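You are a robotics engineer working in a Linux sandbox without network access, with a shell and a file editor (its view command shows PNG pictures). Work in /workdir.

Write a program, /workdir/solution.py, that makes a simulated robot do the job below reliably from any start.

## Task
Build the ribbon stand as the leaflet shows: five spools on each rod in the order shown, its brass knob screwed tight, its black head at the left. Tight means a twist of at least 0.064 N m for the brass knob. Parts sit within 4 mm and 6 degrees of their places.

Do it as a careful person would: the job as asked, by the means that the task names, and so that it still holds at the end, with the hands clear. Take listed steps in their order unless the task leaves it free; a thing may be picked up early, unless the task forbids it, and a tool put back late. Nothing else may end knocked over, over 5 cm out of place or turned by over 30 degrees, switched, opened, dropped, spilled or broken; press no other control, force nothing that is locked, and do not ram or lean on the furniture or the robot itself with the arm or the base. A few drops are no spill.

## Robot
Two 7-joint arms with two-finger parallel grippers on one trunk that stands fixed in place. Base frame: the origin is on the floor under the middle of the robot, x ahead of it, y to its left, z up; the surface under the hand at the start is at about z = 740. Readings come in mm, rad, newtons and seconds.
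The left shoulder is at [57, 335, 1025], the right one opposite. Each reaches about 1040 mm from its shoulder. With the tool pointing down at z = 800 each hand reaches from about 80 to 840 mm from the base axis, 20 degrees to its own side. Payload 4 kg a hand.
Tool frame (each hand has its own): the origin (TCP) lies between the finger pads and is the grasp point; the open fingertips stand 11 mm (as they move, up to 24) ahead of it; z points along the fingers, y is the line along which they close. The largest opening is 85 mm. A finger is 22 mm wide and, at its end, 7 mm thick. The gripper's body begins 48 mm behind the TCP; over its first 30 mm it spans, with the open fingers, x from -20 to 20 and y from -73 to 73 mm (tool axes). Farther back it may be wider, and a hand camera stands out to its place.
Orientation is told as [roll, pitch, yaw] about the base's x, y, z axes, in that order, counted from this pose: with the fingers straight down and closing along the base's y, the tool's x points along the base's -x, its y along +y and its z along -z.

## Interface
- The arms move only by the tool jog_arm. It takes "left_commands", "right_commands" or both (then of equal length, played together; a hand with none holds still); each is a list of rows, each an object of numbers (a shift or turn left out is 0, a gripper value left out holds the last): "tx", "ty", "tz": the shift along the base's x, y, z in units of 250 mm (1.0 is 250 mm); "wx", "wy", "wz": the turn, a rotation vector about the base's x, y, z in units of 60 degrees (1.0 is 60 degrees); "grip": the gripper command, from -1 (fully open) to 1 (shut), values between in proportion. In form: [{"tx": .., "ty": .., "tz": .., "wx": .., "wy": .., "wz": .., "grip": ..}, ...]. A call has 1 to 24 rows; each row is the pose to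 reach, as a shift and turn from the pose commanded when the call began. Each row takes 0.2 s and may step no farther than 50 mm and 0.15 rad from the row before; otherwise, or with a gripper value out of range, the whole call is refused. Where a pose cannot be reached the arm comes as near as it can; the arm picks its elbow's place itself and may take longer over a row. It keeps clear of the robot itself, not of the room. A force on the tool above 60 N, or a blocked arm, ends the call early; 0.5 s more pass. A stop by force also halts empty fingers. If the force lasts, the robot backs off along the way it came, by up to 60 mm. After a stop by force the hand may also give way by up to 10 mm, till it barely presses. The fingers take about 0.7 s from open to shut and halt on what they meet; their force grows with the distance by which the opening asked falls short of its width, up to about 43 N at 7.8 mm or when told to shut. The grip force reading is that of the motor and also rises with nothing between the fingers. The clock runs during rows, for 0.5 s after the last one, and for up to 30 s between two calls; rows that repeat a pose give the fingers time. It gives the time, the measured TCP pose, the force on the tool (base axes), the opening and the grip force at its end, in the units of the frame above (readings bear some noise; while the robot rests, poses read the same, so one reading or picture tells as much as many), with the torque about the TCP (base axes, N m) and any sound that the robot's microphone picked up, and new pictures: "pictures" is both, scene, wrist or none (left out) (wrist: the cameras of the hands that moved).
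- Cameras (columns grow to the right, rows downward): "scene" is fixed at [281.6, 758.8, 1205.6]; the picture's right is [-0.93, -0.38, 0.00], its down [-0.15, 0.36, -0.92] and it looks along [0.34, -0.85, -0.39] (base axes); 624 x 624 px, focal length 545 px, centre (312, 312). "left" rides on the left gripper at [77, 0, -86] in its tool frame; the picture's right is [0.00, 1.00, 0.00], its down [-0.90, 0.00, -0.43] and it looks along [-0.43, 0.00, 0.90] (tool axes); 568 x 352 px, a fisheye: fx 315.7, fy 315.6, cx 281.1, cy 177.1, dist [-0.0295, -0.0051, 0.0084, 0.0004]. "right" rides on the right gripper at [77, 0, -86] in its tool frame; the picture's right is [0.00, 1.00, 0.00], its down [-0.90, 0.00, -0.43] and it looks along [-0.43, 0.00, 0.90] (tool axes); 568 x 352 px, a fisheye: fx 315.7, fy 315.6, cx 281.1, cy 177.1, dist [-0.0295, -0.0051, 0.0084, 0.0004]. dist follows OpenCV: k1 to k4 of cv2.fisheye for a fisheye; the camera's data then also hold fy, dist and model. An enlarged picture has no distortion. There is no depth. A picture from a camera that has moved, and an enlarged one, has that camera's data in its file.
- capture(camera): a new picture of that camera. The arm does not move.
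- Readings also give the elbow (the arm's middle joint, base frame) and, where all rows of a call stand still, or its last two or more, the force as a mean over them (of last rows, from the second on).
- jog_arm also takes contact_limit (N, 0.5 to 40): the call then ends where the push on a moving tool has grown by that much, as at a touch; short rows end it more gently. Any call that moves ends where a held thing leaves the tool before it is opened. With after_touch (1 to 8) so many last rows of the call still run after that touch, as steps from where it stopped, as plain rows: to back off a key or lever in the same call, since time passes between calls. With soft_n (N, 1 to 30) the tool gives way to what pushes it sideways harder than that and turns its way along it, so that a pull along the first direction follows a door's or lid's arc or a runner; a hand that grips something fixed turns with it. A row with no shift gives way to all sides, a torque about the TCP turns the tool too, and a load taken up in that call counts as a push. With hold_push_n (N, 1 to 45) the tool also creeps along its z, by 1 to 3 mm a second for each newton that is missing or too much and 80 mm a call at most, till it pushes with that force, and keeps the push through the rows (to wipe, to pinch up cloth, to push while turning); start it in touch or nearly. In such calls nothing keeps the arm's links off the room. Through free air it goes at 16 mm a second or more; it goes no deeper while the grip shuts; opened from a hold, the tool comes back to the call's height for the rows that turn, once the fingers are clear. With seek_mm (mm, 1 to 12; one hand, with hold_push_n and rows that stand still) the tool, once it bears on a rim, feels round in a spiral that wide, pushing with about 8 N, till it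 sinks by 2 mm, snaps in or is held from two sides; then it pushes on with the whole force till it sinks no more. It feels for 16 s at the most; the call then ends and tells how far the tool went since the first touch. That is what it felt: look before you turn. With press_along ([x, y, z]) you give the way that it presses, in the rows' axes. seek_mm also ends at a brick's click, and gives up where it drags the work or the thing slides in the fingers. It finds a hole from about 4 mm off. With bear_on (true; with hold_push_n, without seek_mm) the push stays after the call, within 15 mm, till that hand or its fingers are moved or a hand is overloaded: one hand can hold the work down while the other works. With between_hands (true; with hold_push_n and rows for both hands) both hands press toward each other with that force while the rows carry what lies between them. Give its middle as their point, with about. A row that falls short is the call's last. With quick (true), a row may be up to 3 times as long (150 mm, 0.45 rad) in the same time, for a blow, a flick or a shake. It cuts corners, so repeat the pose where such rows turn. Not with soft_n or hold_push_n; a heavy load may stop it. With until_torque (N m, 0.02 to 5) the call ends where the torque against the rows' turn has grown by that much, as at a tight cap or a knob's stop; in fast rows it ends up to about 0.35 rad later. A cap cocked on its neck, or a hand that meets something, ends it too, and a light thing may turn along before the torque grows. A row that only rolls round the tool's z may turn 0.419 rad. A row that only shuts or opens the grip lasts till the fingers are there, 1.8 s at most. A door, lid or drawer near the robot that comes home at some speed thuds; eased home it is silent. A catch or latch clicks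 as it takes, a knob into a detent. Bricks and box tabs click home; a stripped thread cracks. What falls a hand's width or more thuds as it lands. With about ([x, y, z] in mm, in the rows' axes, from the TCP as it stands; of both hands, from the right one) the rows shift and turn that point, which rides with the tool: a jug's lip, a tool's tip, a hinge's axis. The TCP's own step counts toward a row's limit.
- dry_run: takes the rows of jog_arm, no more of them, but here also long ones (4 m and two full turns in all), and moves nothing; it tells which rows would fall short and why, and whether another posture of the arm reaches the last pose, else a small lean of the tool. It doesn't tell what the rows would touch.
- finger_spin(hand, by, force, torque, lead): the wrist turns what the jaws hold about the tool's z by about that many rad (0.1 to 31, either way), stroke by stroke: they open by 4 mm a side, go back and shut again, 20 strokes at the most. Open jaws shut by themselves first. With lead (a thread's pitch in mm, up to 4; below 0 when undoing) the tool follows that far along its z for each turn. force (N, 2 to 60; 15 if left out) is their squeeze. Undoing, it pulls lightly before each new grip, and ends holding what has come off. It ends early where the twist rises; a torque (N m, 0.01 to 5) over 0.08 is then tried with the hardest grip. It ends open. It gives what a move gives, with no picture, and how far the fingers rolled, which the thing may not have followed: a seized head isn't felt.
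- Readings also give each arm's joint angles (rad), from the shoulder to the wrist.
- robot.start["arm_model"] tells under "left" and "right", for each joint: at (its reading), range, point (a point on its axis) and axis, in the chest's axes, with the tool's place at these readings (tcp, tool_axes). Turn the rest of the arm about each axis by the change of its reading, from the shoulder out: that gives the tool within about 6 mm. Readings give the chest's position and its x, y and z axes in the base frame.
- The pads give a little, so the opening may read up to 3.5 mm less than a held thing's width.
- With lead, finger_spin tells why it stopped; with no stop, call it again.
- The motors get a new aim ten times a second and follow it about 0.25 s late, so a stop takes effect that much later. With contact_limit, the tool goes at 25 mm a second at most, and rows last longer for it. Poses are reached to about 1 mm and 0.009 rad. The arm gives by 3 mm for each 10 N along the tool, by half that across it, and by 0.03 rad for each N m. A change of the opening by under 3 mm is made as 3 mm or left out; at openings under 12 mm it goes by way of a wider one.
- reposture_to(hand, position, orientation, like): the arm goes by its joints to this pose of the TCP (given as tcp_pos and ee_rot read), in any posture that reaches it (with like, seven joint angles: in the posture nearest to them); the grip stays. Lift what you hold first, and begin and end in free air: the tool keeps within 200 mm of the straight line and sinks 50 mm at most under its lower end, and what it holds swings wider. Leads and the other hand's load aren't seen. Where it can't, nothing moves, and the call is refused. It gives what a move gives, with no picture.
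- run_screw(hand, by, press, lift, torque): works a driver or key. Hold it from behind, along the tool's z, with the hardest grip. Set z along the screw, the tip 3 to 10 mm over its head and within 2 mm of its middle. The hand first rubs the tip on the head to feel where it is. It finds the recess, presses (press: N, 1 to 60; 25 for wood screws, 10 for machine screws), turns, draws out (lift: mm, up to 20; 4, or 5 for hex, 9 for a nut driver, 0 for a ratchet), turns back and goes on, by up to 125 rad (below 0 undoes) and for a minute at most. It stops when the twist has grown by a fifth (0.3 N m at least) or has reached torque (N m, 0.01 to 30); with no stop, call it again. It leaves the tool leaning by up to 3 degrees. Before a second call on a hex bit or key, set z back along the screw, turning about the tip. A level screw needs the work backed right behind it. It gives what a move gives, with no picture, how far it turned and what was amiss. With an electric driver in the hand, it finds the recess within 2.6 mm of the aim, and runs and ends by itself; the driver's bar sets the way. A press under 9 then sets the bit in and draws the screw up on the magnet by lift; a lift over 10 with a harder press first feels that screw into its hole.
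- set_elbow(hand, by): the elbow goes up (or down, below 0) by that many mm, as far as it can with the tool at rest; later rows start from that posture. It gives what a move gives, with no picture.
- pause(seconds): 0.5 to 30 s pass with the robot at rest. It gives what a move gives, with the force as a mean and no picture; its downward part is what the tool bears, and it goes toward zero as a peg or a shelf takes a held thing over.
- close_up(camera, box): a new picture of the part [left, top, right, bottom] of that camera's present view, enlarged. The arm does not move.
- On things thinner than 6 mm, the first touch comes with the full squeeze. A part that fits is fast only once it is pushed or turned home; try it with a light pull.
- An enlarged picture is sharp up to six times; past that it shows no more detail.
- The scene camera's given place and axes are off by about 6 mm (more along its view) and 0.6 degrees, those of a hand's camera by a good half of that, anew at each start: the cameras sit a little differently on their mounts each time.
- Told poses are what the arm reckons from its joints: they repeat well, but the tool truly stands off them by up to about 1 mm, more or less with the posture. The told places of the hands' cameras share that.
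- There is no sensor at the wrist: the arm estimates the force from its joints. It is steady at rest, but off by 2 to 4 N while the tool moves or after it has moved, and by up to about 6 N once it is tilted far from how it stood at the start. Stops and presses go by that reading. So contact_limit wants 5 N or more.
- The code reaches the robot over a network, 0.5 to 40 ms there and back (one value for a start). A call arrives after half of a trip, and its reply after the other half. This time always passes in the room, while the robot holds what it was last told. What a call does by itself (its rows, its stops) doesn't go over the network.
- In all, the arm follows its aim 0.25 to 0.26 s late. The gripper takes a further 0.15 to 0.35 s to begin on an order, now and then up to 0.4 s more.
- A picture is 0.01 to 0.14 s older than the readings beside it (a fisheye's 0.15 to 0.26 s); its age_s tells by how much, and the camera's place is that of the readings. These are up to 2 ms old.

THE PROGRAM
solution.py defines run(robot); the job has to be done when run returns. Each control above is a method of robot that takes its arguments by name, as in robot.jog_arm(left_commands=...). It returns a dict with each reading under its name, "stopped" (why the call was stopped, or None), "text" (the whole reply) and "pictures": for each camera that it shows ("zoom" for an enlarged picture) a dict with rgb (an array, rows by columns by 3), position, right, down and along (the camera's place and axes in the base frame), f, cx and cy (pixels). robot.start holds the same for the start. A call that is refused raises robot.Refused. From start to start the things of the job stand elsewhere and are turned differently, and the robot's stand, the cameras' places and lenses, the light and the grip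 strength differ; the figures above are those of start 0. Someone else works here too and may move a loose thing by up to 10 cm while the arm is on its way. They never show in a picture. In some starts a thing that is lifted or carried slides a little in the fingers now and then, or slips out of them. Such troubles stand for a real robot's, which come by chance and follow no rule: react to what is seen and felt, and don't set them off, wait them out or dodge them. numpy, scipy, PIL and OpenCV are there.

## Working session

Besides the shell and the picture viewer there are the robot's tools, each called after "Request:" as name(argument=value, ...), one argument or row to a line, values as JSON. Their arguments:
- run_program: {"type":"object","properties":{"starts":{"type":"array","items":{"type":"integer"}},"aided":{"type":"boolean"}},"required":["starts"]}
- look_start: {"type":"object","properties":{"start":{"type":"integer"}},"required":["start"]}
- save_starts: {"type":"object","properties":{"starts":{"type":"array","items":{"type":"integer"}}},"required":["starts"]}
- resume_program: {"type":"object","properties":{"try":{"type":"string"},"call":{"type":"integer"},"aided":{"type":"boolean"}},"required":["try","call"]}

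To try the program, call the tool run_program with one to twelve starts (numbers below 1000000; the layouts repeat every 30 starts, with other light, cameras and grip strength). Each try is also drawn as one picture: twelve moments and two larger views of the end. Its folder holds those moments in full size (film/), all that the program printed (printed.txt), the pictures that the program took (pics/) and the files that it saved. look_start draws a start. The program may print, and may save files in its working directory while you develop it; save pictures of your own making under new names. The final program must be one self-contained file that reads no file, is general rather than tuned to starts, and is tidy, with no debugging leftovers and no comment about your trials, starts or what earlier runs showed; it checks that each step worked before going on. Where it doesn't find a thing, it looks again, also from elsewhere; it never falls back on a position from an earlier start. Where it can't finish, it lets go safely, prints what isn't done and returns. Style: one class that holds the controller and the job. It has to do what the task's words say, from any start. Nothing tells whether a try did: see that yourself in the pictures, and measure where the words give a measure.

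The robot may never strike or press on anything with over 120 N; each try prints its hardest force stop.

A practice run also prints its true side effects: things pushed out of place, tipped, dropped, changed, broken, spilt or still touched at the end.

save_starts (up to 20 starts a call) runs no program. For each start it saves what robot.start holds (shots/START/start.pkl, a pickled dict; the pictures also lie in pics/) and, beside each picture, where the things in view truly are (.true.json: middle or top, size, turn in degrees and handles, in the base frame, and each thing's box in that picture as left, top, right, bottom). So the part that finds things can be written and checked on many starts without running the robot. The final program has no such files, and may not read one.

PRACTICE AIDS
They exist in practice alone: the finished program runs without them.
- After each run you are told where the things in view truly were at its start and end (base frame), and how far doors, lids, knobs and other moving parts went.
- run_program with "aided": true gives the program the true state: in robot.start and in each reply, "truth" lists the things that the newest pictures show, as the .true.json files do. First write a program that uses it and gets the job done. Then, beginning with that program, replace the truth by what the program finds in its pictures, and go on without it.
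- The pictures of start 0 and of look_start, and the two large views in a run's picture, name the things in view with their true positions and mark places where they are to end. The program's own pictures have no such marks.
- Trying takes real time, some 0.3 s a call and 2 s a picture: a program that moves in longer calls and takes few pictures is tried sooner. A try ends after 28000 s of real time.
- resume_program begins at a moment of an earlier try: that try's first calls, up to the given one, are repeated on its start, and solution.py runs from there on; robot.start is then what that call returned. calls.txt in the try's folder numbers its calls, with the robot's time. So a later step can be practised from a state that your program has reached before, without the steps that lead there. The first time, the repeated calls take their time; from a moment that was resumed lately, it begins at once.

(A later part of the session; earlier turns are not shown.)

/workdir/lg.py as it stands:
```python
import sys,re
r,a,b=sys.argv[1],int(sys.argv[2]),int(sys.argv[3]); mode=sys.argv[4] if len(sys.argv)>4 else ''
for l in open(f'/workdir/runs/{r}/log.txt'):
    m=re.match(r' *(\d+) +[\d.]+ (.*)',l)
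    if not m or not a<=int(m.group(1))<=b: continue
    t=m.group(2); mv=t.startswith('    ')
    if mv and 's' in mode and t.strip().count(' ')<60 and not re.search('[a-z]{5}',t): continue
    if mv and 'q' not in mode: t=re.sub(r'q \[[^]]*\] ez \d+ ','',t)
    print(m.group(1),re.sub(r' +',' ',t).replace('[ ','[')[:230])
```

Request:
run_program(
  starts=[0,3,5,6,8,11,14,19],
  aided=true,
)

```text
start 0: the program ran to its end; ended at 289 s after 105 calls; force stops 0; side effects: none; picture: runs/028_start0/film.png
truly, at the start (base frame, mm): stand base middle [716.0, -28.0, 749.0], turned -80.0 degrees; side panel middle [685.0, 185.0, 815.0], turned -97.0 degrees; side panel middle [677.0, 125.0, 815.0], turned -97.0 degrees; spool rod middle [535.0, 53.0, 816.0], turned -79.0 degrees; red ribbon spool middle [717.0, -296.0, 751.0], turned 94.0 degrees; orange ribbon spool middle [770.0, -183.0, 751.0], turned -104.0 degrees; yellow ribbon spool middle [540.0, -334.0, 751.0], turned -88.0 degrees; green ribbon spool middle [571.0, -127.0, 751.0], turned -73.0 degrees; teal ribbon spool middle [496.0, -418.0, 751.0], turned 79.0 degrees; spool rod middle [487.0, 131.0, 816.0], turned -101.0 degrees; black ribbon spool middle [586.0, -246.0, 751.0], turned -65.0 degrees; blue ribbon spool middle [478.0, -185.0, 751.0], turned -131.0 degrees; purple ribbon spool middle [756.0, 323.0, 751.0], turned -103.0 degrees; pink ribbon spool middle [638.0, -352.0, 751.0], turned 89.0 degrees; white ribbon spool middle [732.0, -388.0, 751.0], turned -37.0 degrees; brass knob middle [577.0, 198.0, 754.0], turned 92.0 degrees
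truly, at the end (base frame, mm): stand base middle [716.0, -28.0, 749.0], turned -80.0 degrees; side panel middle [685.0, 184.0, 815.0], turned -97.0 degrees; side panel middle [671.0, 126.0, 815.0], turned -97.0 degrees; spool rod middle [535.0, 53.0, 816.0], turned -79.0 degrees; red ribbon spool middle [786.0, -292.0, 751.0], turned 94.0 degrees; orange ribbon spool middle [773.0, -181.0, 751.0], turned -106.0 degrees; yellow ribbon spool middle [528.0, -161.0, 751.0], turned -55.0 degrees; green ribbon spool middle [571.0, -126.0, 751.0], turned -74.0 degrees; teal ribbon spool middle [508.0, -344.0, 751.0], turned 105.0 degrees; spool rod middle [487.0, 131.0, 816.0], turned -101.0 degrees; black ribbon spool middle [586.0, -246.0, 751.0], turned -65.0 degrees; blue ribbon spool middle [464.0, -97.0, 751.0], turned -127.0 degrees; purple ribbon spool middle [756.0, 323.0, 751.0], turned -103.0 degrees; pink ribbon spool middle [597.0, -313.0, 751.0], turned 109.0 degrees; white ribbon spool middle [732.0, -388.0, 751.0], turned -37.0 degrees; brass knob middle [487.0, 131.0, 903.0], turned 98.0 degrees
7 the red isn't where it was

start 3: the program ran to its end; ended at 386 s after 157 calls; force stops 0; side effects: none; picture: runs/028_start3/film.png
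truly, at the start (base frame, mm): stand base middle [563.0, -20.0, 749.0], turned 60.0 degrees; side panel middle [772.0, 173.0, 815.0], turned -103.0 degrees; side panel middle [758.0, 114.0, 815.0], turned -103.0 degrees; spool rod middle [612.0, 145.0, 816.0], turned -34.0 degrees; red ribbon spool middle [769.0, -258.0, 751.0], turned -52.0 degrees; orange ribbon spool middle [744.0, -86.0, 751.0], turned 98.0 degrees; yellow ribbon spool middle [477.0, -279.0, 751.0], turned -95.0 degrees; green ribbon spool middle [661.0, -195.0, 751.0], turned -97.0 degrees; teal ribbon spool middle [548.0, -389.0, 751.0], turned -112.0 degrees; spool rod middle [537.0, 207.0, 816.0], turned 13.0 degrees; black ribbon spool middle [655.0, -295.0, 751.0], turned -64.0 degrees; blue ribbon spool middle [572.0, -252.0, 751.0], turned 87.0 degrees; purple ribbon spool middle [712.0, 409.0, 751.0], turned -110.0 degrees; pink ribbon spool middle [635.0, -419.0, 751.0], turned -171.0 degrees; white ribbon spool middle [723.0, -413.0, 751.0], turned 34.0 degrees; brass knob middle [545.0, 391.0, 754.0], turned 46.0 degrees
truly, at the end (base frame, mm): stand base middle [560.0, -21.0, 749.0], turned 20.0 degrees; side panel middle [608.0, 234.0, 766.0], turned 53.0 degrees; side panel middle [720.0, 13.0, 762.0], turned 164.0 degrees; spool rod middle [588.0, 238.0, 752.0], turned 23.0 degrees; red ribbon spool middle [761.0, -229.0, 751.0], turned -45.0 degrees; orange ribbon spool middle [676.0, 17.0, 751.0], turned 137.0 degrees; yellow ribbon spool middle [478.0, -281.0, 751.0], turned -92.0 degrees; green ribbon spool middle [661.0, -195.0, 751.0], turned -97.0 degrees; teal ribbon spool middle [560.0, -337.0, 751.0], turned -106.0 degrees; spool rod middle [537.0, 207.0,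 816.0], turned 13.0 degrees; black ribbon spool middle [656.0, -295.0, 751.0], turned -64.0 degrees; blue ribbon spool middle [570.0, -250.0, 751.0], turned 86.0 degrees; purple ribbon spool middle [712.0, 409.0, 751.0], turned -110.0 degrees; pink ribbon spool middle [616.0, -331.0, 751.0], turned -170.0 degrees; white ribbon spool middle [723.0, -413.0, 751.0], turned 34.0 degrees; brass knob middle [533.0, 335.0, 754.0], turned -85.0 degrees
63 the blue slipped out of the fingers

start 5: the program ran to its end; ended at 353 s after 137 calls; force stops 0; side effects: none; picture: runs/028_start5/film.png
truly, at the start (base frame, mm): stand base middle [630.0, -1.0, 749.0], turned 5.0 degrees; side panel middle [777.0, 251.0, 815.0], turned -85.0 degrees; side panel middle [782.0, 191.0, 815.0], turned -85.0 degrees; spool rod middle [458.0, 200.0, 816.0], turned 144.0 degrees; red ribbon spool middle [739.0, -283.0, 751.0], turned -78.0 degrees; orange ribbon spool middle [754.0, -143.0, 751.0], turned -128.0 degrees; yellow ribbon spool middle [481.0, -251.0, 751.0], turned 169.0 degrees; green ribbon spool middle [601.0, -143.0, 751.0], turned -111.0 degrees; teal ribbon spool middle [477.0, -401.0, 751.0], turned 114.0 degrees; spool rod middle [665.0, 141.0, 816.0], turned 119.0 degrees; black ribbon spool middle [625.0, -231.0, 751.0], turned -99.0 degrees; blue ribbon spool middle [457.0, -55.0, 751.0], turned 15.0 degrees; purple ribbon spool middle [714.0, 365.0, 751.0], turned -122.0 degrees; pink ribbon spool middle [639.0, -344.0, 751.0], turned -110.0 degrees; white ribbon spool middle [601.0, -473.0, 751.0], turned 161.0 degrees; brass knob middle [559.0, 371.0, 754.0], turned -175.0 degrees
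truly, at the end (base frame, mm): stand base middle [602.0, 37.0, 749.0], turned -54.0 degrees; side panel middle [764.0, 5.0, 757.0], turned -144.0 degrees; side panel middle [905.0, 155.0, 785.0], turned -25.0 degrees; spool rod middle [458.0, 200.0, 816.0], turned 144.0 degrees; red ribbon spool middle [633.0, -119.0, 765.0], turned -58.0 degrees; orange ribbon spool middle [617.0, 103.0, 769.0], turned -156.0 degrees; yellow ribbon spool middle [452.0, -1.0, 751.0], turned 168.0 degrees; green ribbon spool middle [601.0, -143.0, 751.0], turned -111.0 degrees; teal ribbon spool middle [470.0, -347.0, 751.0], turned 111.0 degrees; spool rod middle [665.0, 141.0, 816.0], turned 119.0 degrees; black ribbon spool middle [625.0, -231.0, 751.0], turned -99.0 degrees; blue ribbon spool middle [441.0, 67.0, 751.0], turned 28.0 degrees; purple ribbon spool middle [714.0, 365.0, 751.0], turned -122.0 degrees; pink ribbon spool middle [637.0, -346.0, 751.0], turned -117.0 degrees; white ribbon spool middle [601.0, -473.0, 751.0], turned 161.0 degrees; brass knob middle [559.0, 371.0, 754.0], turned -175.0 degrees

start 6: the program ran to its end; ended at 249 s after 90 calls; force stops 0; side effects: none; picture: runs/028_start6/film.png
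truly, at the start (base frame, mm): stand base middle [646.0, 1.0, 749.0], turned 169.0 degrees; side panel middle [723.0, 226.0, 815.0], turned -89.0 degrees; side panel middle [725.0, 166.0, 815.0], turned -89.0 degrees; spool rod middle [470.0, 9.0, 816.0], turned 46.0 degrees; red ribbon spool middle [756.0, -151.0, 751.0], turned -53.0 degrees; orange ribbon spool middle [668.0, -144.0, 751.0], turned -84.0 degrees; yellow ribbon spool middle [439.0, -190.0, 751.0], turned -158.0 degrees; green ribbon spool middle [550.0, -167.0, 751.0], turned -64.0 degrees; teal ribbon spool middle [480.0, -281.0, 751.0], turned 30.0 degrees; spool rod middle [443.0, 132.0, 816.0], turned -19.0 degrees; black ribbon spool middle [682.0, -279.0, 751.0], turned -85.0 degrees; blue ribbon spool middle [461.0, -105.0, 751.0], turned 176.0 degrees; purple ribbon spool middle [693.0, 314.0, 751.0], turned -4.0 degrees; pink ribbon spool middle [503.0, -372.0, 751.0], turned -86.0 degrees; white ribbon spool middle [662.0, -403.0, 751.0], turned -90.0 degrees; brass knob middle [485.0, 191.0, 754.0], turned -120.0 degrees
truly, at the end (base frame, mm): stand base middle [646.0, 1.0, 749.0], turned 169.0 degrees; side panel middle [612.0, 320.0, 760.0], turned 123.0 degrees; side panel middle [725.0, 167.0, 815.0], turned -88.0 degrees; spool rod middle [470.0, 9.0, 816.0], turned 46.0 degrees; red ribbon spool middle [705.0, -58.0, 769.0], turned -73.0 degrees; orange ribbon spool middle [523.0, -5.0, 760.0], turned -55.0 degrees; yellow ribbon spool middle [428.0, -148.0, 751.0], turned -173.0 degrees; green ribbon spool middle [550.0, -167.0, 751.0], turned -64.0 degrees; teal ribbon spool middle [563.0, -291.0, 751.0], turned 27.0 degrees; spool rod middle [443.0, 132.0, 816.0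], turned -19.0 degrees; black ribbon spool middle [682.0, -279.0, 751.0], turned -85.0 degrees; blue ribbon spool middle [443.0, -64.0, 751.0], turned 174.0 degrees; purple ribbon spool middle [693.0, 314.0, 751.0], turned -4.0 degrees; pink ribbon spool middle [472.0, -295.0, 767.0], turned -64.0 degrees; white ribbon spool middle [662.0, -403.0, 751.0], turned -90.0 degrees; brass knob middle [485.0, 191.0, 754.0], turned -120.0 degrees
26 the teal isn't where it was

start 8: the program ran to its end; ended at 346 s after 138 calls; force stops 0; side effects: none; picture: runs/028_start8/film.png
truly, at the start (base frame, mm): stand base middle [537.0, -83.0, 749.0], turned 76.0 degrees; side panel middle [739.0, 115.0, 815.0], turned -83.0 degrees; side panel middle [746.0, 55.0, 815.0], turned -83.0 degrees; spool rod middle [501.0, 79.0, 816.0], turned 121.0 degrees; red ribbon spool middle [722.0, -404.0, 751.0], turned -67.0 degrees; orange ribbon spool middle [679.0, -278.0, 751.0], turned 63.0 degrees; yellow ribbon spool middle [414.0, -398.0, 751.0], turned -141.0 degrees; green ribbon spool middle [593.0, -254.0, 751.0], turned -20.0 degrees; teal ribbon spool middle [472.0, -493.0, 751.0], turned -73.0 degrees; spool rod middle [569.0, 137.0, 816.0], turned 89.0 degrees; black ribbon spool middle [536.0, -390.0, 751.0], turned -163.0 degrees; blue ribbon spool middle [469.0, -273.0, 751.0], turned 146.0 degrees; purple ribbon spool middle [707.0, 211.0, 751.0], turned -85.0 degrees; pink ribbon spool middle [582.0, -494.0, 751.0], turned -160.0 degrees; white ribbon spool middle [808.0, -384.0, 751.0], turned 14.0 degrees; brass knob middle [563.0, 265.0, 754.0], turned -169.0 degrees
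truly, at the end (base frame, mm): stand base middle [537.0, -83.0, 749.0], turned 76.0 degrees; side panel middle [588.0, 161.0, 804.0], turned -116.0 degrees; side panel middle [746.0, 55.0, 815.0], turned -83.0 degrees; spool rod middle [501.0, 79.0, 816.0], turned 121.0 degrees; red ribbon spool middle [675.0, -294.0, 773.0], turned -64.0 degrees; orange ribbon spool middle [679.0, -278.0, 751.0], turned 63.0 degrees; yellow ribbon spool middle [400.0, -336.0, 751.0], turned -18.0 degrees; green ribbon spool middle [593.0, -254.0, 751.0], turned -20.0 degrees; teal ribbon spool middle [474.0, -498.0, 751.0], turned -76.0 degrees; spool rod middle [569.0, 137.0, 816.0], turned 89.0 degrees; black ribbon spool middle [536.0, -390.0, 751.0], turned -163.0 degrees; blue ribbon spool middle [504.0, -57.0, 769.0], turned 137.0 degrees; purple ribbon spool middle [707.0, 211.0, 751.0], turned -85.0 degrees; pink ribbon spool middle [568.0, -412.0, 766.0], turned -145.0 degrees; white ribbon spool middle [808.0, -384.0, 751.0], turned 14.0 degrees; brass knob middle [451.0, 174.0, 754.0], turned -144.0 degrees

start 11: the program ran to its end; ended at 340 s after 134 calls; force stops 0; side effects: rack spool teal on the floor; picture: runs/028_start11/film.png
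truly, at the start (base frame, mm): stand base middle [603.0, 2.0, 749.0], turned -4.0 degrees; side panel middle [707.0, 233.0, 815.0], turned -79.0 degrees; side panel middle [718.0, 174.0, 815.0], turned -79.0 degrees; spool rod middle [579.0, 159.0, 816.0], turned -44.0 degrees; red ribbon spool middle [744.0, -278.0, 751.0], turned 2.0 degrees; orange ribbon spool middle [794.0, -43.0, 751.0], turned -150.0 degrees; yellow ribbon spool middle [540.0, -235.0, 751.0], turned 9.0 degrees; green ribbon spool middle [724.0, -136.0, 751.0], turned -36.0 degrees; teal ribbon spool middle [455.0, -342.0, 751.0], turned -110.0 degrees; spool rod middle [534.0, 242.0, 816.0], turned 6.0 degrees; black ribbon spool middle [659.0, -253.0, 751.0], turned -86.0 degrees; blue ribbon spool middle [604.0, -154.0, 751.0], turned -13.0 degrees; purple ribbon spool middle [701.0, 354.0, 751.0], turned 27.0 degrees; pink ribbon spool middle [663.0, -402.0, 751.0], turned -94.0 degrees; white ribbon spool middle [826.0, -385.0, 751.0], turned 27.0 degrees; brass knob middle [608.0, 355.0, 754.0], turned -166.0 degrees
truly, at the end (base frame, mm): stand base middle [603.0, 2.0, 749.0], turned -4.0 degrees; side panel middle [707.0, 233.0, 815.0], turned -79.0 degrees; side panel middle [571.0, -158.0, 766.0], turned -40.0 degrees; spool rod middle [579.0, 159.0, 816.0], turned -44.0 degrees; red ribbon spool middle [681.0, -109.0, 762.0], turned 15.0 degrees; orange ribbon spool middle [585.0, 60.0, 769.0], turned -178.0 degrees; yellow ribbon spool middle [562.0, -187.0, 751.0], turned 22.0 degrees; green ribbon spool middle [724.0, -136.0, 751.0], turned -37.0 degrees; spool rod middle [534.0, 242.0, 816.0], turned 6.0 degrees; black ribbon spool middle [659.0, -253.0, 751.0],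 turned -86.0 degrees; blue ribbon spool middle [604.0, -154.0, 751.0], turned -6.0 degrees; purple ribbon spool middle [701.0, 354.0, 751.0], turned 27.0 degrees; pink ribbon spool middle [635.0, -399.0, 751.0], turned -109.0 degrees; white ribbon spool middle [826.0, -385.0, 751.0], turned 27.0 degrees; brass knob middle [600.0, 369.0, 754.0], turned -115.0 degrees; brass knob middle [512.0, 384.0, 754.0], turned 9.0 degrees
118 the knob isn't where it was

start 14: the program ran to its end; ended at 356 s after 140 calls; force stops 0; side effects: none; picture: runs/028_start14/film.png
truly, at the start (base frame, mm): stand base middle [684.0, 9.0, 749.0], turned 31.0 degrees; side panel middle [740.0, 266.0, 815.0], turned -93.0 degrees; side panel middle [736.0, 206.0, 815.0], turned -93.0 degrees; spool rod middle [451.0, 148.0, 816.0], turned -41.0 degrees; red ribbon spool middle [656.0, -171.0, 751.0], turned -80.0 degrees; orange ribbon spool middle [743.0, -162.0, 751.0], turned 145.0 degrees; yellow ribbon spool middle [415.0, -133.0, 751.0], turned -139.0 degrees; green ribbon spool middle [450.0, -46.0, 751.0], turned 165.0 degrees; teal ribbon spool middle [469.0, -300.0, 751.0], turned -148.0 degrees; spool rod middle [465.0, 246.0, 816.0], turned 46.0 degrees; black ribbon spool middle [659.0, -258.0, 751.0], turned -97.0 degrees; blue ribbon spool middle [539.0, -152.0, 751.0], turned -90.0 degrees; purple ribbon spool middle [634.0, 489.0, 751.0], turned 177.0 degrees; pink ribbon spool middle [624.0, -379.0, 751.0], turned -96.0 degrees; white ribbon spool middle [775.0, -246.0, 751.0], turned 100.0 degrees; brass knob middle [525.0, 350.0, 754.0], turned 71.0 degrees
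truly, at the end (base frame, mm): stand base middle [682.0, 8.0, 749.0], turned 110.0 degrees; side panel middle [713.0, 224.0, 814.0], turned -89.0 degrees; side panel middle [736.0, 204.0, 816.0], turned -93.0 degrees; spool rod middle [451.0, 148.0, 816.0], turned -41.0 degrees; red ribbon spool middle [562.0, 36.0, 751.0], turned -115.0 degrees; orange ribbon spool middle [646.0, -140.0, 751.0], turned 144.0 degrees; yellow ribbon spool middle [413.0, 17.0, 751.0], turned -138.0 degrees; green ribbon spool middle [448.0, -47.0, 751.0], turned 166.0 degrees; teal ribbon spool middle [506.0, 32.0, 751.0], turned 56.0 degrees; spool rod middle [465.0, 246.0, 816.0], turned 46.0 degrees; black ribbon spool middle [659.0, -258.0, 751.0], turned -97.0 degrees; blue ribbon spool middle [478.0, -17.0, 764.0], turned -16.0 degrees; purple ribbon spool middle [634.0, 489.0, 751.0], turned 177.0 degrees; pink ribbon spool middle [611.0, -379.0, 751.0], turned -94.0 degrees; white ribbon spool middle [775.0, -246.0, 751.0], turned 100.0 degrees; brass knob middle [525.0, 350.0, 754.0], turned 71.0 degrees

start 19: the program ran to its end; ended at 301 s after 118 calls; force stops 0; side effects: none; picture: runs/028_start19/film.png
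truly, at the start (base frame, mm): stand base middle [704.0, -108.0, 749.0], turned 177.0 degrees; side panel middle [751.0, 134.0, 815.0], turned -113.0 degrees; side panel middle [727.0, 79.0, 815.0], turned -113.0 degrees; spool rod middle [610.0, 77.0, 816.0], turned -80.0 degrees; red ribbon spool middle [880.0, -403.0, 751.0], turned 70.0 degrees; orange ribbon spool middle [786.0, -258.0, 751.0], turned 176.0 degrees; yellow ribbon spool middle [514.0, -396.0, 751.0], turned -92.0 degrees; green ribbon spool middle [654.0, -272.0, 751.0], turned -79.0 degrees; teal ribbon spool middle [509.0, -540.0, 751.0], turned -100.0 degrees; spool rod middle [632.0, 259.0, 816.0], turned 96.0 degrees; black ribbon spool middle [773.0, -342.0, 751.0], turned -72.0 degrees; blue ribbon spool middle [533.0, -290.0, 751.0], turned -14.0 degrees; purple ribbon spool middle [753.0, 247.0, 751.0], turned 92.0 degrees; pink ribbon spool middle [584.0, -451.0, 751.0], turned -180.0 degrees; white ribbon spool middle [703.0, -499.0, 751.0], turned -154.0 degrees; brass knob middle [486.0, 300.0, 754.0], turned 156.0 degrees
truly, at the end (base frame, mm): stand base middle [704.0, -108.0, 749.0], turned 177.0 degrees; side panel middle [800.0, -23.0, 759.0], turned 87.0 degrees; side panel middle [727.0, 79.0, 815.0], turned -113.0 degrees; spool rod middle [610.0, 77.0, 816.0], turned -80.0 degrees; red ribbon spool middle [856.0, -264.0, 751.0], turned 99.0 degrees; orange ribbon spool middle [768.0, -162.0, 769.0], turned -162.0 degrees; yellow ribbon spool middle [530.0, -150.0, 751.0], turned 121.0 degrees; green ribbon spool middle [654.0, -272.0, 751.0], turned -79.0 degrees; teal ribbon spool middle [508.0, -542.0, 751.0], turned -94.0 degrees; spool rod middle [632.0,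 259.0, 816.0], turned 96.0 degrees; black ribbon spool middle [773.0, -342.0, 751.0], turned -72.0 degrees; blue ribbon spool middle [546.0, -66.0, 751.0], turned -23.0 degrees; purple ribbon spool middle [753.0, 247.0, 751.0], turned 92.0 degrees; pink ribbon spool middle [600.0, -404.0, 751.0], turned -163.0 degrees; white ribbon spool middle [703.0, -499.0, 751.0], turned -154.0 degrees; brass knob middle [486.0, 300.0, 754.0], turned 156.0 degrees
```

```bash
cd /workdir; grep -H "DROP\|skip\|Error" runs/028*/log.txt | sed -E 's/log.txt: *[0-9]+ +[0-9.]+ DROP//; s/runs\/028_start//; s/\.0//g; s/views//; s/from//; s/\. / /g; s/\.\]/]/; s/ +/ /g' | cut -c1-100; python3 lg.py 028_start0 0 8 | cut -c1-250; python3 lg.py 028_start6 20 28 | cut -c1-200
```

```text
0/log.txt: 7 40.1 skip the red isn't where it was
0/ yellow k8 [ 540 -126 959] -> [528, -161, 751] tilt 0 [10, 11, 12]
0/ teal k6 [ 510 -304 959] -> [508, -344, 751] tilt 0 [14, 15]
0/ blue k5 [455 -31 958] -> [464, -97, 751] tilt 0 [17, 18]
0/ pink k7 [ 499 -300 958] -> [597, -313, 751] tilt 180 [20, 21]
0/ orange k3 [ 700 -127 960] -> [773, -181, 751] tilt 0 [23, 24, 25]
0/ knob k6 [486 131 932] -> [487, 131, 903] tilt 0 [27, 28, 29]
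0/log.txt: 92 237.2 skip there is no way to bring the knob to the rod
0/ panel k1 [ 683 115 1044] -> [671, 126, 815] tilt 0 [31, 32]
0/log.txt: 105 288.8 skip there is no way to bring the panel to the base
11/ red k5 [677 -86 935] -> [681, -109, 762] tilt 28 [9, 10, 11]
11/ yellow k3 [ 563 -162 935] -> [559, -184, 751] tilt 0 [13, 14, 15]
11/ teal k6 [ 370 -300 932] -> [656, -653, 11] tilt 0 [17, 18, 19]
11/ blue k2 [584 -97 935] -> [603, -154, 751] tilt 0 [21, 22, 23]
11/ pink k4 [ 558 -336 935] -> [635, -399, 751] tilt 0 [25, 26, 27]
11/ orange k8 [562 138 935] -> [585, 60, 769] tilt 0 [29, 30, 31]
11/ knob k5 [561 289 937] -> [600, 369, 754] tilt 90 [33, 34, 35]
11/log.txt: 118 303.2 skip the knob isn't where it was
11/ panel k8 [ 684 47 1044] -> [707, 233, 815] tilt 0 [38, 39, 40]
11/log.txt: 134 340.1 skip there is no way to bring the panel to the base
14/ red k7 [542 85 936] -> [564, 46, 761] tilt 26 [9, 10, 11]
14/ yellow k5 [413 57 936] -> [413, 16, 751] tilt 0 [13, 14]
14/ teal k8 [446 25 935] -> [506, 31, 751] tilt 180 [16, 17, 18]
14/ blue k5 [486 44 935] -> [478, -17, 764] tilt 145 [20, 21, 22]
14/ pink k2 [ 571 -355 935] -> [611, -379, 751] tilt 0 [24, 25, 26]
14/ orange k4 [ 613 -130 934] -> [646, -140, 751] tilt 0 [28, 29, 30]
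14/ knob k3 [598 310 937] -> [525, 350, 754] tilt 0 [32, 33, 34]
14/log.txt: 120 298.5 skip there is no way to bring the knob to the rod
14/ panel k6 [ 736 230 1045] -> [713, 224, 814] tilt 13 [38, 39, 40]
14/log.txt: 140 356.5 skip there is no way to bring the panel to the base
19/ red k6 [ 825 -195 936] -> [856, -264, 751] tilt 0 [9, 10]
19/ yellow k7 [ 582 -215 934] -> [530, -150, 751] tilt 180 [12, 13, 14]
19/ teal k1 [ 499 -507 935] -> [508, -542, 751] tilt 0 [16, 17, 18]
19/ blue k7 [560 -35 934] -> [546, -66, 751] tilt 0 [20, 21, 22]
19/ pink k4 [ 613 -368 934] -> [600, -404, 751] tilt 0 [24, 25, 26]
19/ orange k5 [ 762 -116 936] -> [768, -162, 769] tilt 0 [28, 29, 30]
19/ knob k6 [633 259 931] -> [486, 300, 754] tilt 0 [32, 33, 34]
19/log.txt: 104 256 skip there is no way to bring the knob to the rod
19/ panel k3 [ 747 84 1044] -> [727, 79, 815] tilt 0 [36, 37, 38]
19/log.txt: 118 301.1 skip there is no way to bring the panel to the base
3/ red k3 [ 753 -202 935] -> [761, -229, 751] tilt 0 [15, 16, 17]
3/ yellow k1 [ 486 -245 934] -> [478, -281, 751] tilt 0 [19, 20, 21]
3/ teal k4 [ 570 -316 934] -> [560, -337, 751] tilt 0 [23, 24, 25]
3/log.txt: 63 172.5 skip the blue slipped out of the fingers
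3/ pink k5 [ 604 -279 959] -> [616, -331, 751] tilt 0 [28, 29, 30]
3/ orange k6 [653 61 958] -> [677, 38, 763] tilt 33 [32, 33, 34]
3/ knob k4 [549 364 950] -> [533, 335, 754] tilt 180 [36, 37, 38]
3/ knob k2 [528 266 950] -> [533, 335, 754] tilt 180 [40, 41, 42]
3/ panel k4 [ 752 75 1046] -> [720, 13, 762] tilt 90 [46, 47]
3/ panel k7 [ 698 130 1045] -> [720, 13, 762] tilt 90 [49, 50, 51]
5/ red k7 [589 -61 935] -> [633, -119, 765] tilt 39 [9, 10, 11]
5/ yellow k8 [452 49 935] -> [452, -1, 751] tilt 0 [13, 14]
5/ teal k2 [ 457 -328 936] -> [470, -347, 751] tilt 0 [16, 17, 18]
5/ blue k5 [451 134 935] -> [441, 67, 751] tilt 0 [20, 21, 22]
5/ pink k1 [ 619 -310 936] -> [637, -346, 751] tilt 0 [24, 25, 26]
5/ orange k8 [555 77 936] -> [580, 51, 769] tilt 0 [28, 29, 30]
5/ knob k5 [572 278 936] -> [559, 371, 754] tilt 0 [32, 33, 34]
5/log.txt: 101 250.8 skip there is no way to bring the knob to the rod
5/ panel k7 [ 742 81 1044] -> [855, 169, 804] tilt 90 [36, 37]
5/ panel k7 [ 668 52 1042] -> [764, 5, 757] tilt 94 [41, 42, 43]
6/ red k5 [672 -21 936] -> [705, -58, 769] tilt 0 [9, 10, 11]
6/ yellow k2 [ 436 -105 934] -> [428, -148, 761] tilt 25 [13, 14]
6/log.txt: 26 87.1 skip the teal isn't where it was
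6/ blue k4 [433 11 959] -> [443, -64, 751] tilt 0 [17, 18]
6/ pink k6 [ 508 -300 958] -> [472, -295, 767] tilt 90 [20, 21]
6/ orange k8 [493 30 959] -> [523, -5, 760] tilt 22 [23, 24, 25]
6/ knob k1 [581 274 950] -> [485, 191, 754] tilt 0 [27, 28, 29]
6/log.txt: 77 204.5 skip there is no way to bring the knob to the rod
6/ panel k5 [ 700 156 1045] -> [725, 167, 815] tilt 0 [31, 32, 33]
6/log.txt: 90 248.8 skip there is no way to bring the panel to the base
8/ red k4 [ 658 -251 936] -> [675, -294, 773] tilt 0 [9, 10, 11]
8/ yellow k8 [ 471 -273 933] -> [400, -336, 751] tilt 180 [13, 14, 15]
8/ teal k1 [ 481 -473 935] -> [474, -498, 751] tilt 0 [17, 18, 19]
8/ blue k7 [518 -6 935] -> [504, -57, 769] tilt 0 [21, 22, 23]
8/ pink k4 [ 545 -346 936] -> [568, -412, 766] tilt 39 [25, 26, 27]
8/log.txt: 90 226.4 skip there is no way to bring the orange to the rod
8/ knob k5 [562 234 948] -> [451, 174, 754] tilt 83 [29, 30, 31]
8/ knob k2 [533 302 951] -> [451, 174, 754] tilt 83 [33, 34, 35]
8/ panel k5 [ 700 99 1044] -> [746, 55, 815] tilt 0 [37, 38, 39]
8/log.txt: 138 345.7 skip there is no way to bring the panel to the base
0 > survey 220
1  l n23 err [-0.2 -0.1 0. ] [4 0 -2] p [560 220 1040] F [-0.3, 0.7, 0.7] Tz -0.11 w 85.1 
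1  r n23 err [-0.4 0.4 -0.2] [0 2 2] p [560 -220 1040] F [0.6, 1.0, -0.8] Tz -0.13 w 85.1 
2  l n17 err [0.3 0.8 0.3] [-5 -4 1] p [650 221 1040] F [-0.3, 1.0, -0.6] Tz 0.11 w 85.1 
2  r n17 err [0.3 -0.4 0.1] [-5 1 -1] p [650 -220 1040] F [-1.6, 0.5, 0.6] Tz 0.07 w 85.1 
3  l n8 err [0.3 -0.8 0.1] [5 -1 0] p [500 219 1040] F [0.3, 1.3, 0.6] Tz 0.01 w 85.1 
3  r n8 err [-0.3 0.7 0. ] [2 -3 -1] p [500 -219 1040] F [0.2, 0.4, -3.5] Tz 0.13 w 85.1 
4  r n12 err [0.1 -0.7 0. ] [0 4 -6] p [450 -571 1020] F [0.8, 0.1, 0.1] Tz -0.08 w 85.1 
4 mount {'left': (array([-2.3, 0.2, -1.3]), array([1.9, -0.5, -1.4])), 'right': (array([3.3, 1.9, -5.9]), array([-0.1, 2.9, 3.7]))}
4  fit v0 edges 358 share 0.81 d [16. -7.7 0. ] [0 0 -25] z 131.0
4  fit v0 edges 358 share 0.8 d [13. 16.3 0. ] [0 0 -25] z 131.0
4 detect [('base', [715, -28, 758], 1.0), ('panel', [677, 125, 762], 1.0), ('rod', [486, 131, 740], 1.0), ('knob', [576, 198, 740], 1.0), ('panel', [684, 185, 762], 1.0), ('rod', [535, 52, 740], 1.0), ('knob', [573, 145, 740], 1.0),
4 > take red right cost 1.19 tilt 42
5  l n12 err [-1.1 0.7 -0.6] [-5 4 -2] p [449 571 1019] F [-2.2, -0.2, 1.0] Tz 0.07 w 85.1 
6  r n12 err [0.8 0.4 -0.2] [-3 -2 3] p [664 -372 1020] F [-0.9, 2.1, -2.2] Tz -0.08 w 72.5 
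7  r n11 err [-0.9 -0.1 -0.4] [3 1 0] p [702 -335 806] F [-0.4, 0.3, -0.9] Tz 0.01 w 72.5 
7  lose red [717. -297. 740.]
7  confirm v8 red +0 share0 0.01 max 0.05 
7 SETBACK the red isn't where it was
7 skip the red isn't where it was
7 > take yellow right cost 1.23 tilt 42
8  r n12 err [0.2 -0.2 0.1] [1 1 1] p [592 -292 939] F [-0.9, 0.6, -0.9] Tz -0.16 w 72.5 
20  l n1 err [0.4 0.3 0.1] [0 0 0] p [442 -186 765] F [-0.9, 2.3, -0.2] Tz 0.23 w 53.3 
21  l n4 err [-0.2 0.2 0.4] [1 -1 0] p [442 -186 810] F [1.4, 1.0, -2.2] Tz -0.18 w 53.3 
22  l n5 err [0.5 0.1 -0.9] [2 -4 3] p [436 -105 934] F [1.4, 2.6, -0.2] Tz 0.09 w 72.0 heard: thud
22  lose yellow [440. -189. 785.]
23  l n2 err [0.2 -0.4 0.5] [0 0 0] p [436 -105 975] F [-1.2, 0.8, -1.3] Tz 0.06 w 72.0 
23 > look_at .
24  l n11 err [0.2 0.2 -0.1] [-1 2 3] p [436 -85 970] F [-3.5, 2.4, -1.1] Tz 0.19 w 85.3 
25  l n9 err [0. 0.1 -0.2] [3 -4 0] p [480 17 970] F [-1.4, 2.6, -0.5] Tz 0.27 w 85.3 
25 DROP yellow k2 from [436. -105. 934.] -> [428.0, -148.0, 761.0] tilt 25 views [13, 14]
25 > take teal left cost 1.46 tilt 42
26  l n14 err [0.2 -0.2 0.1] [-8 4 -4] p [487 -241 806] F [-2.4, 1.3, -2.4] Tz 0.14 w 72.0 
26  lose teal [480. -281. 740.]
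26  confirm v15 teal +0 share0 0.00 max 0.02 
26 SETBACK the teal isn't where it was
26 skip the teal isn't where it was
26 > take blue left cost 1.80 tilt 42
27  l n12 err [0.2 0.1 0.8] [-2 1 1] p [492 -79 851] F [0.4, -1.0, -0.5] Tz 0.02 w 72.0 
28  l n4 err [-0.6 0.1 -0.7] [1 -2 2] p [491 -79 805] F [-0.4, 0.1, 1.0] Tz 0.04 w 72.0 
28  confirm v16 blue +0 share0 0.86 max 0.86 [1.9 2. 0. ] TRUTH [1. 0.3 0. ] yaw -140.0 175.0 tilt 0.0 0
```

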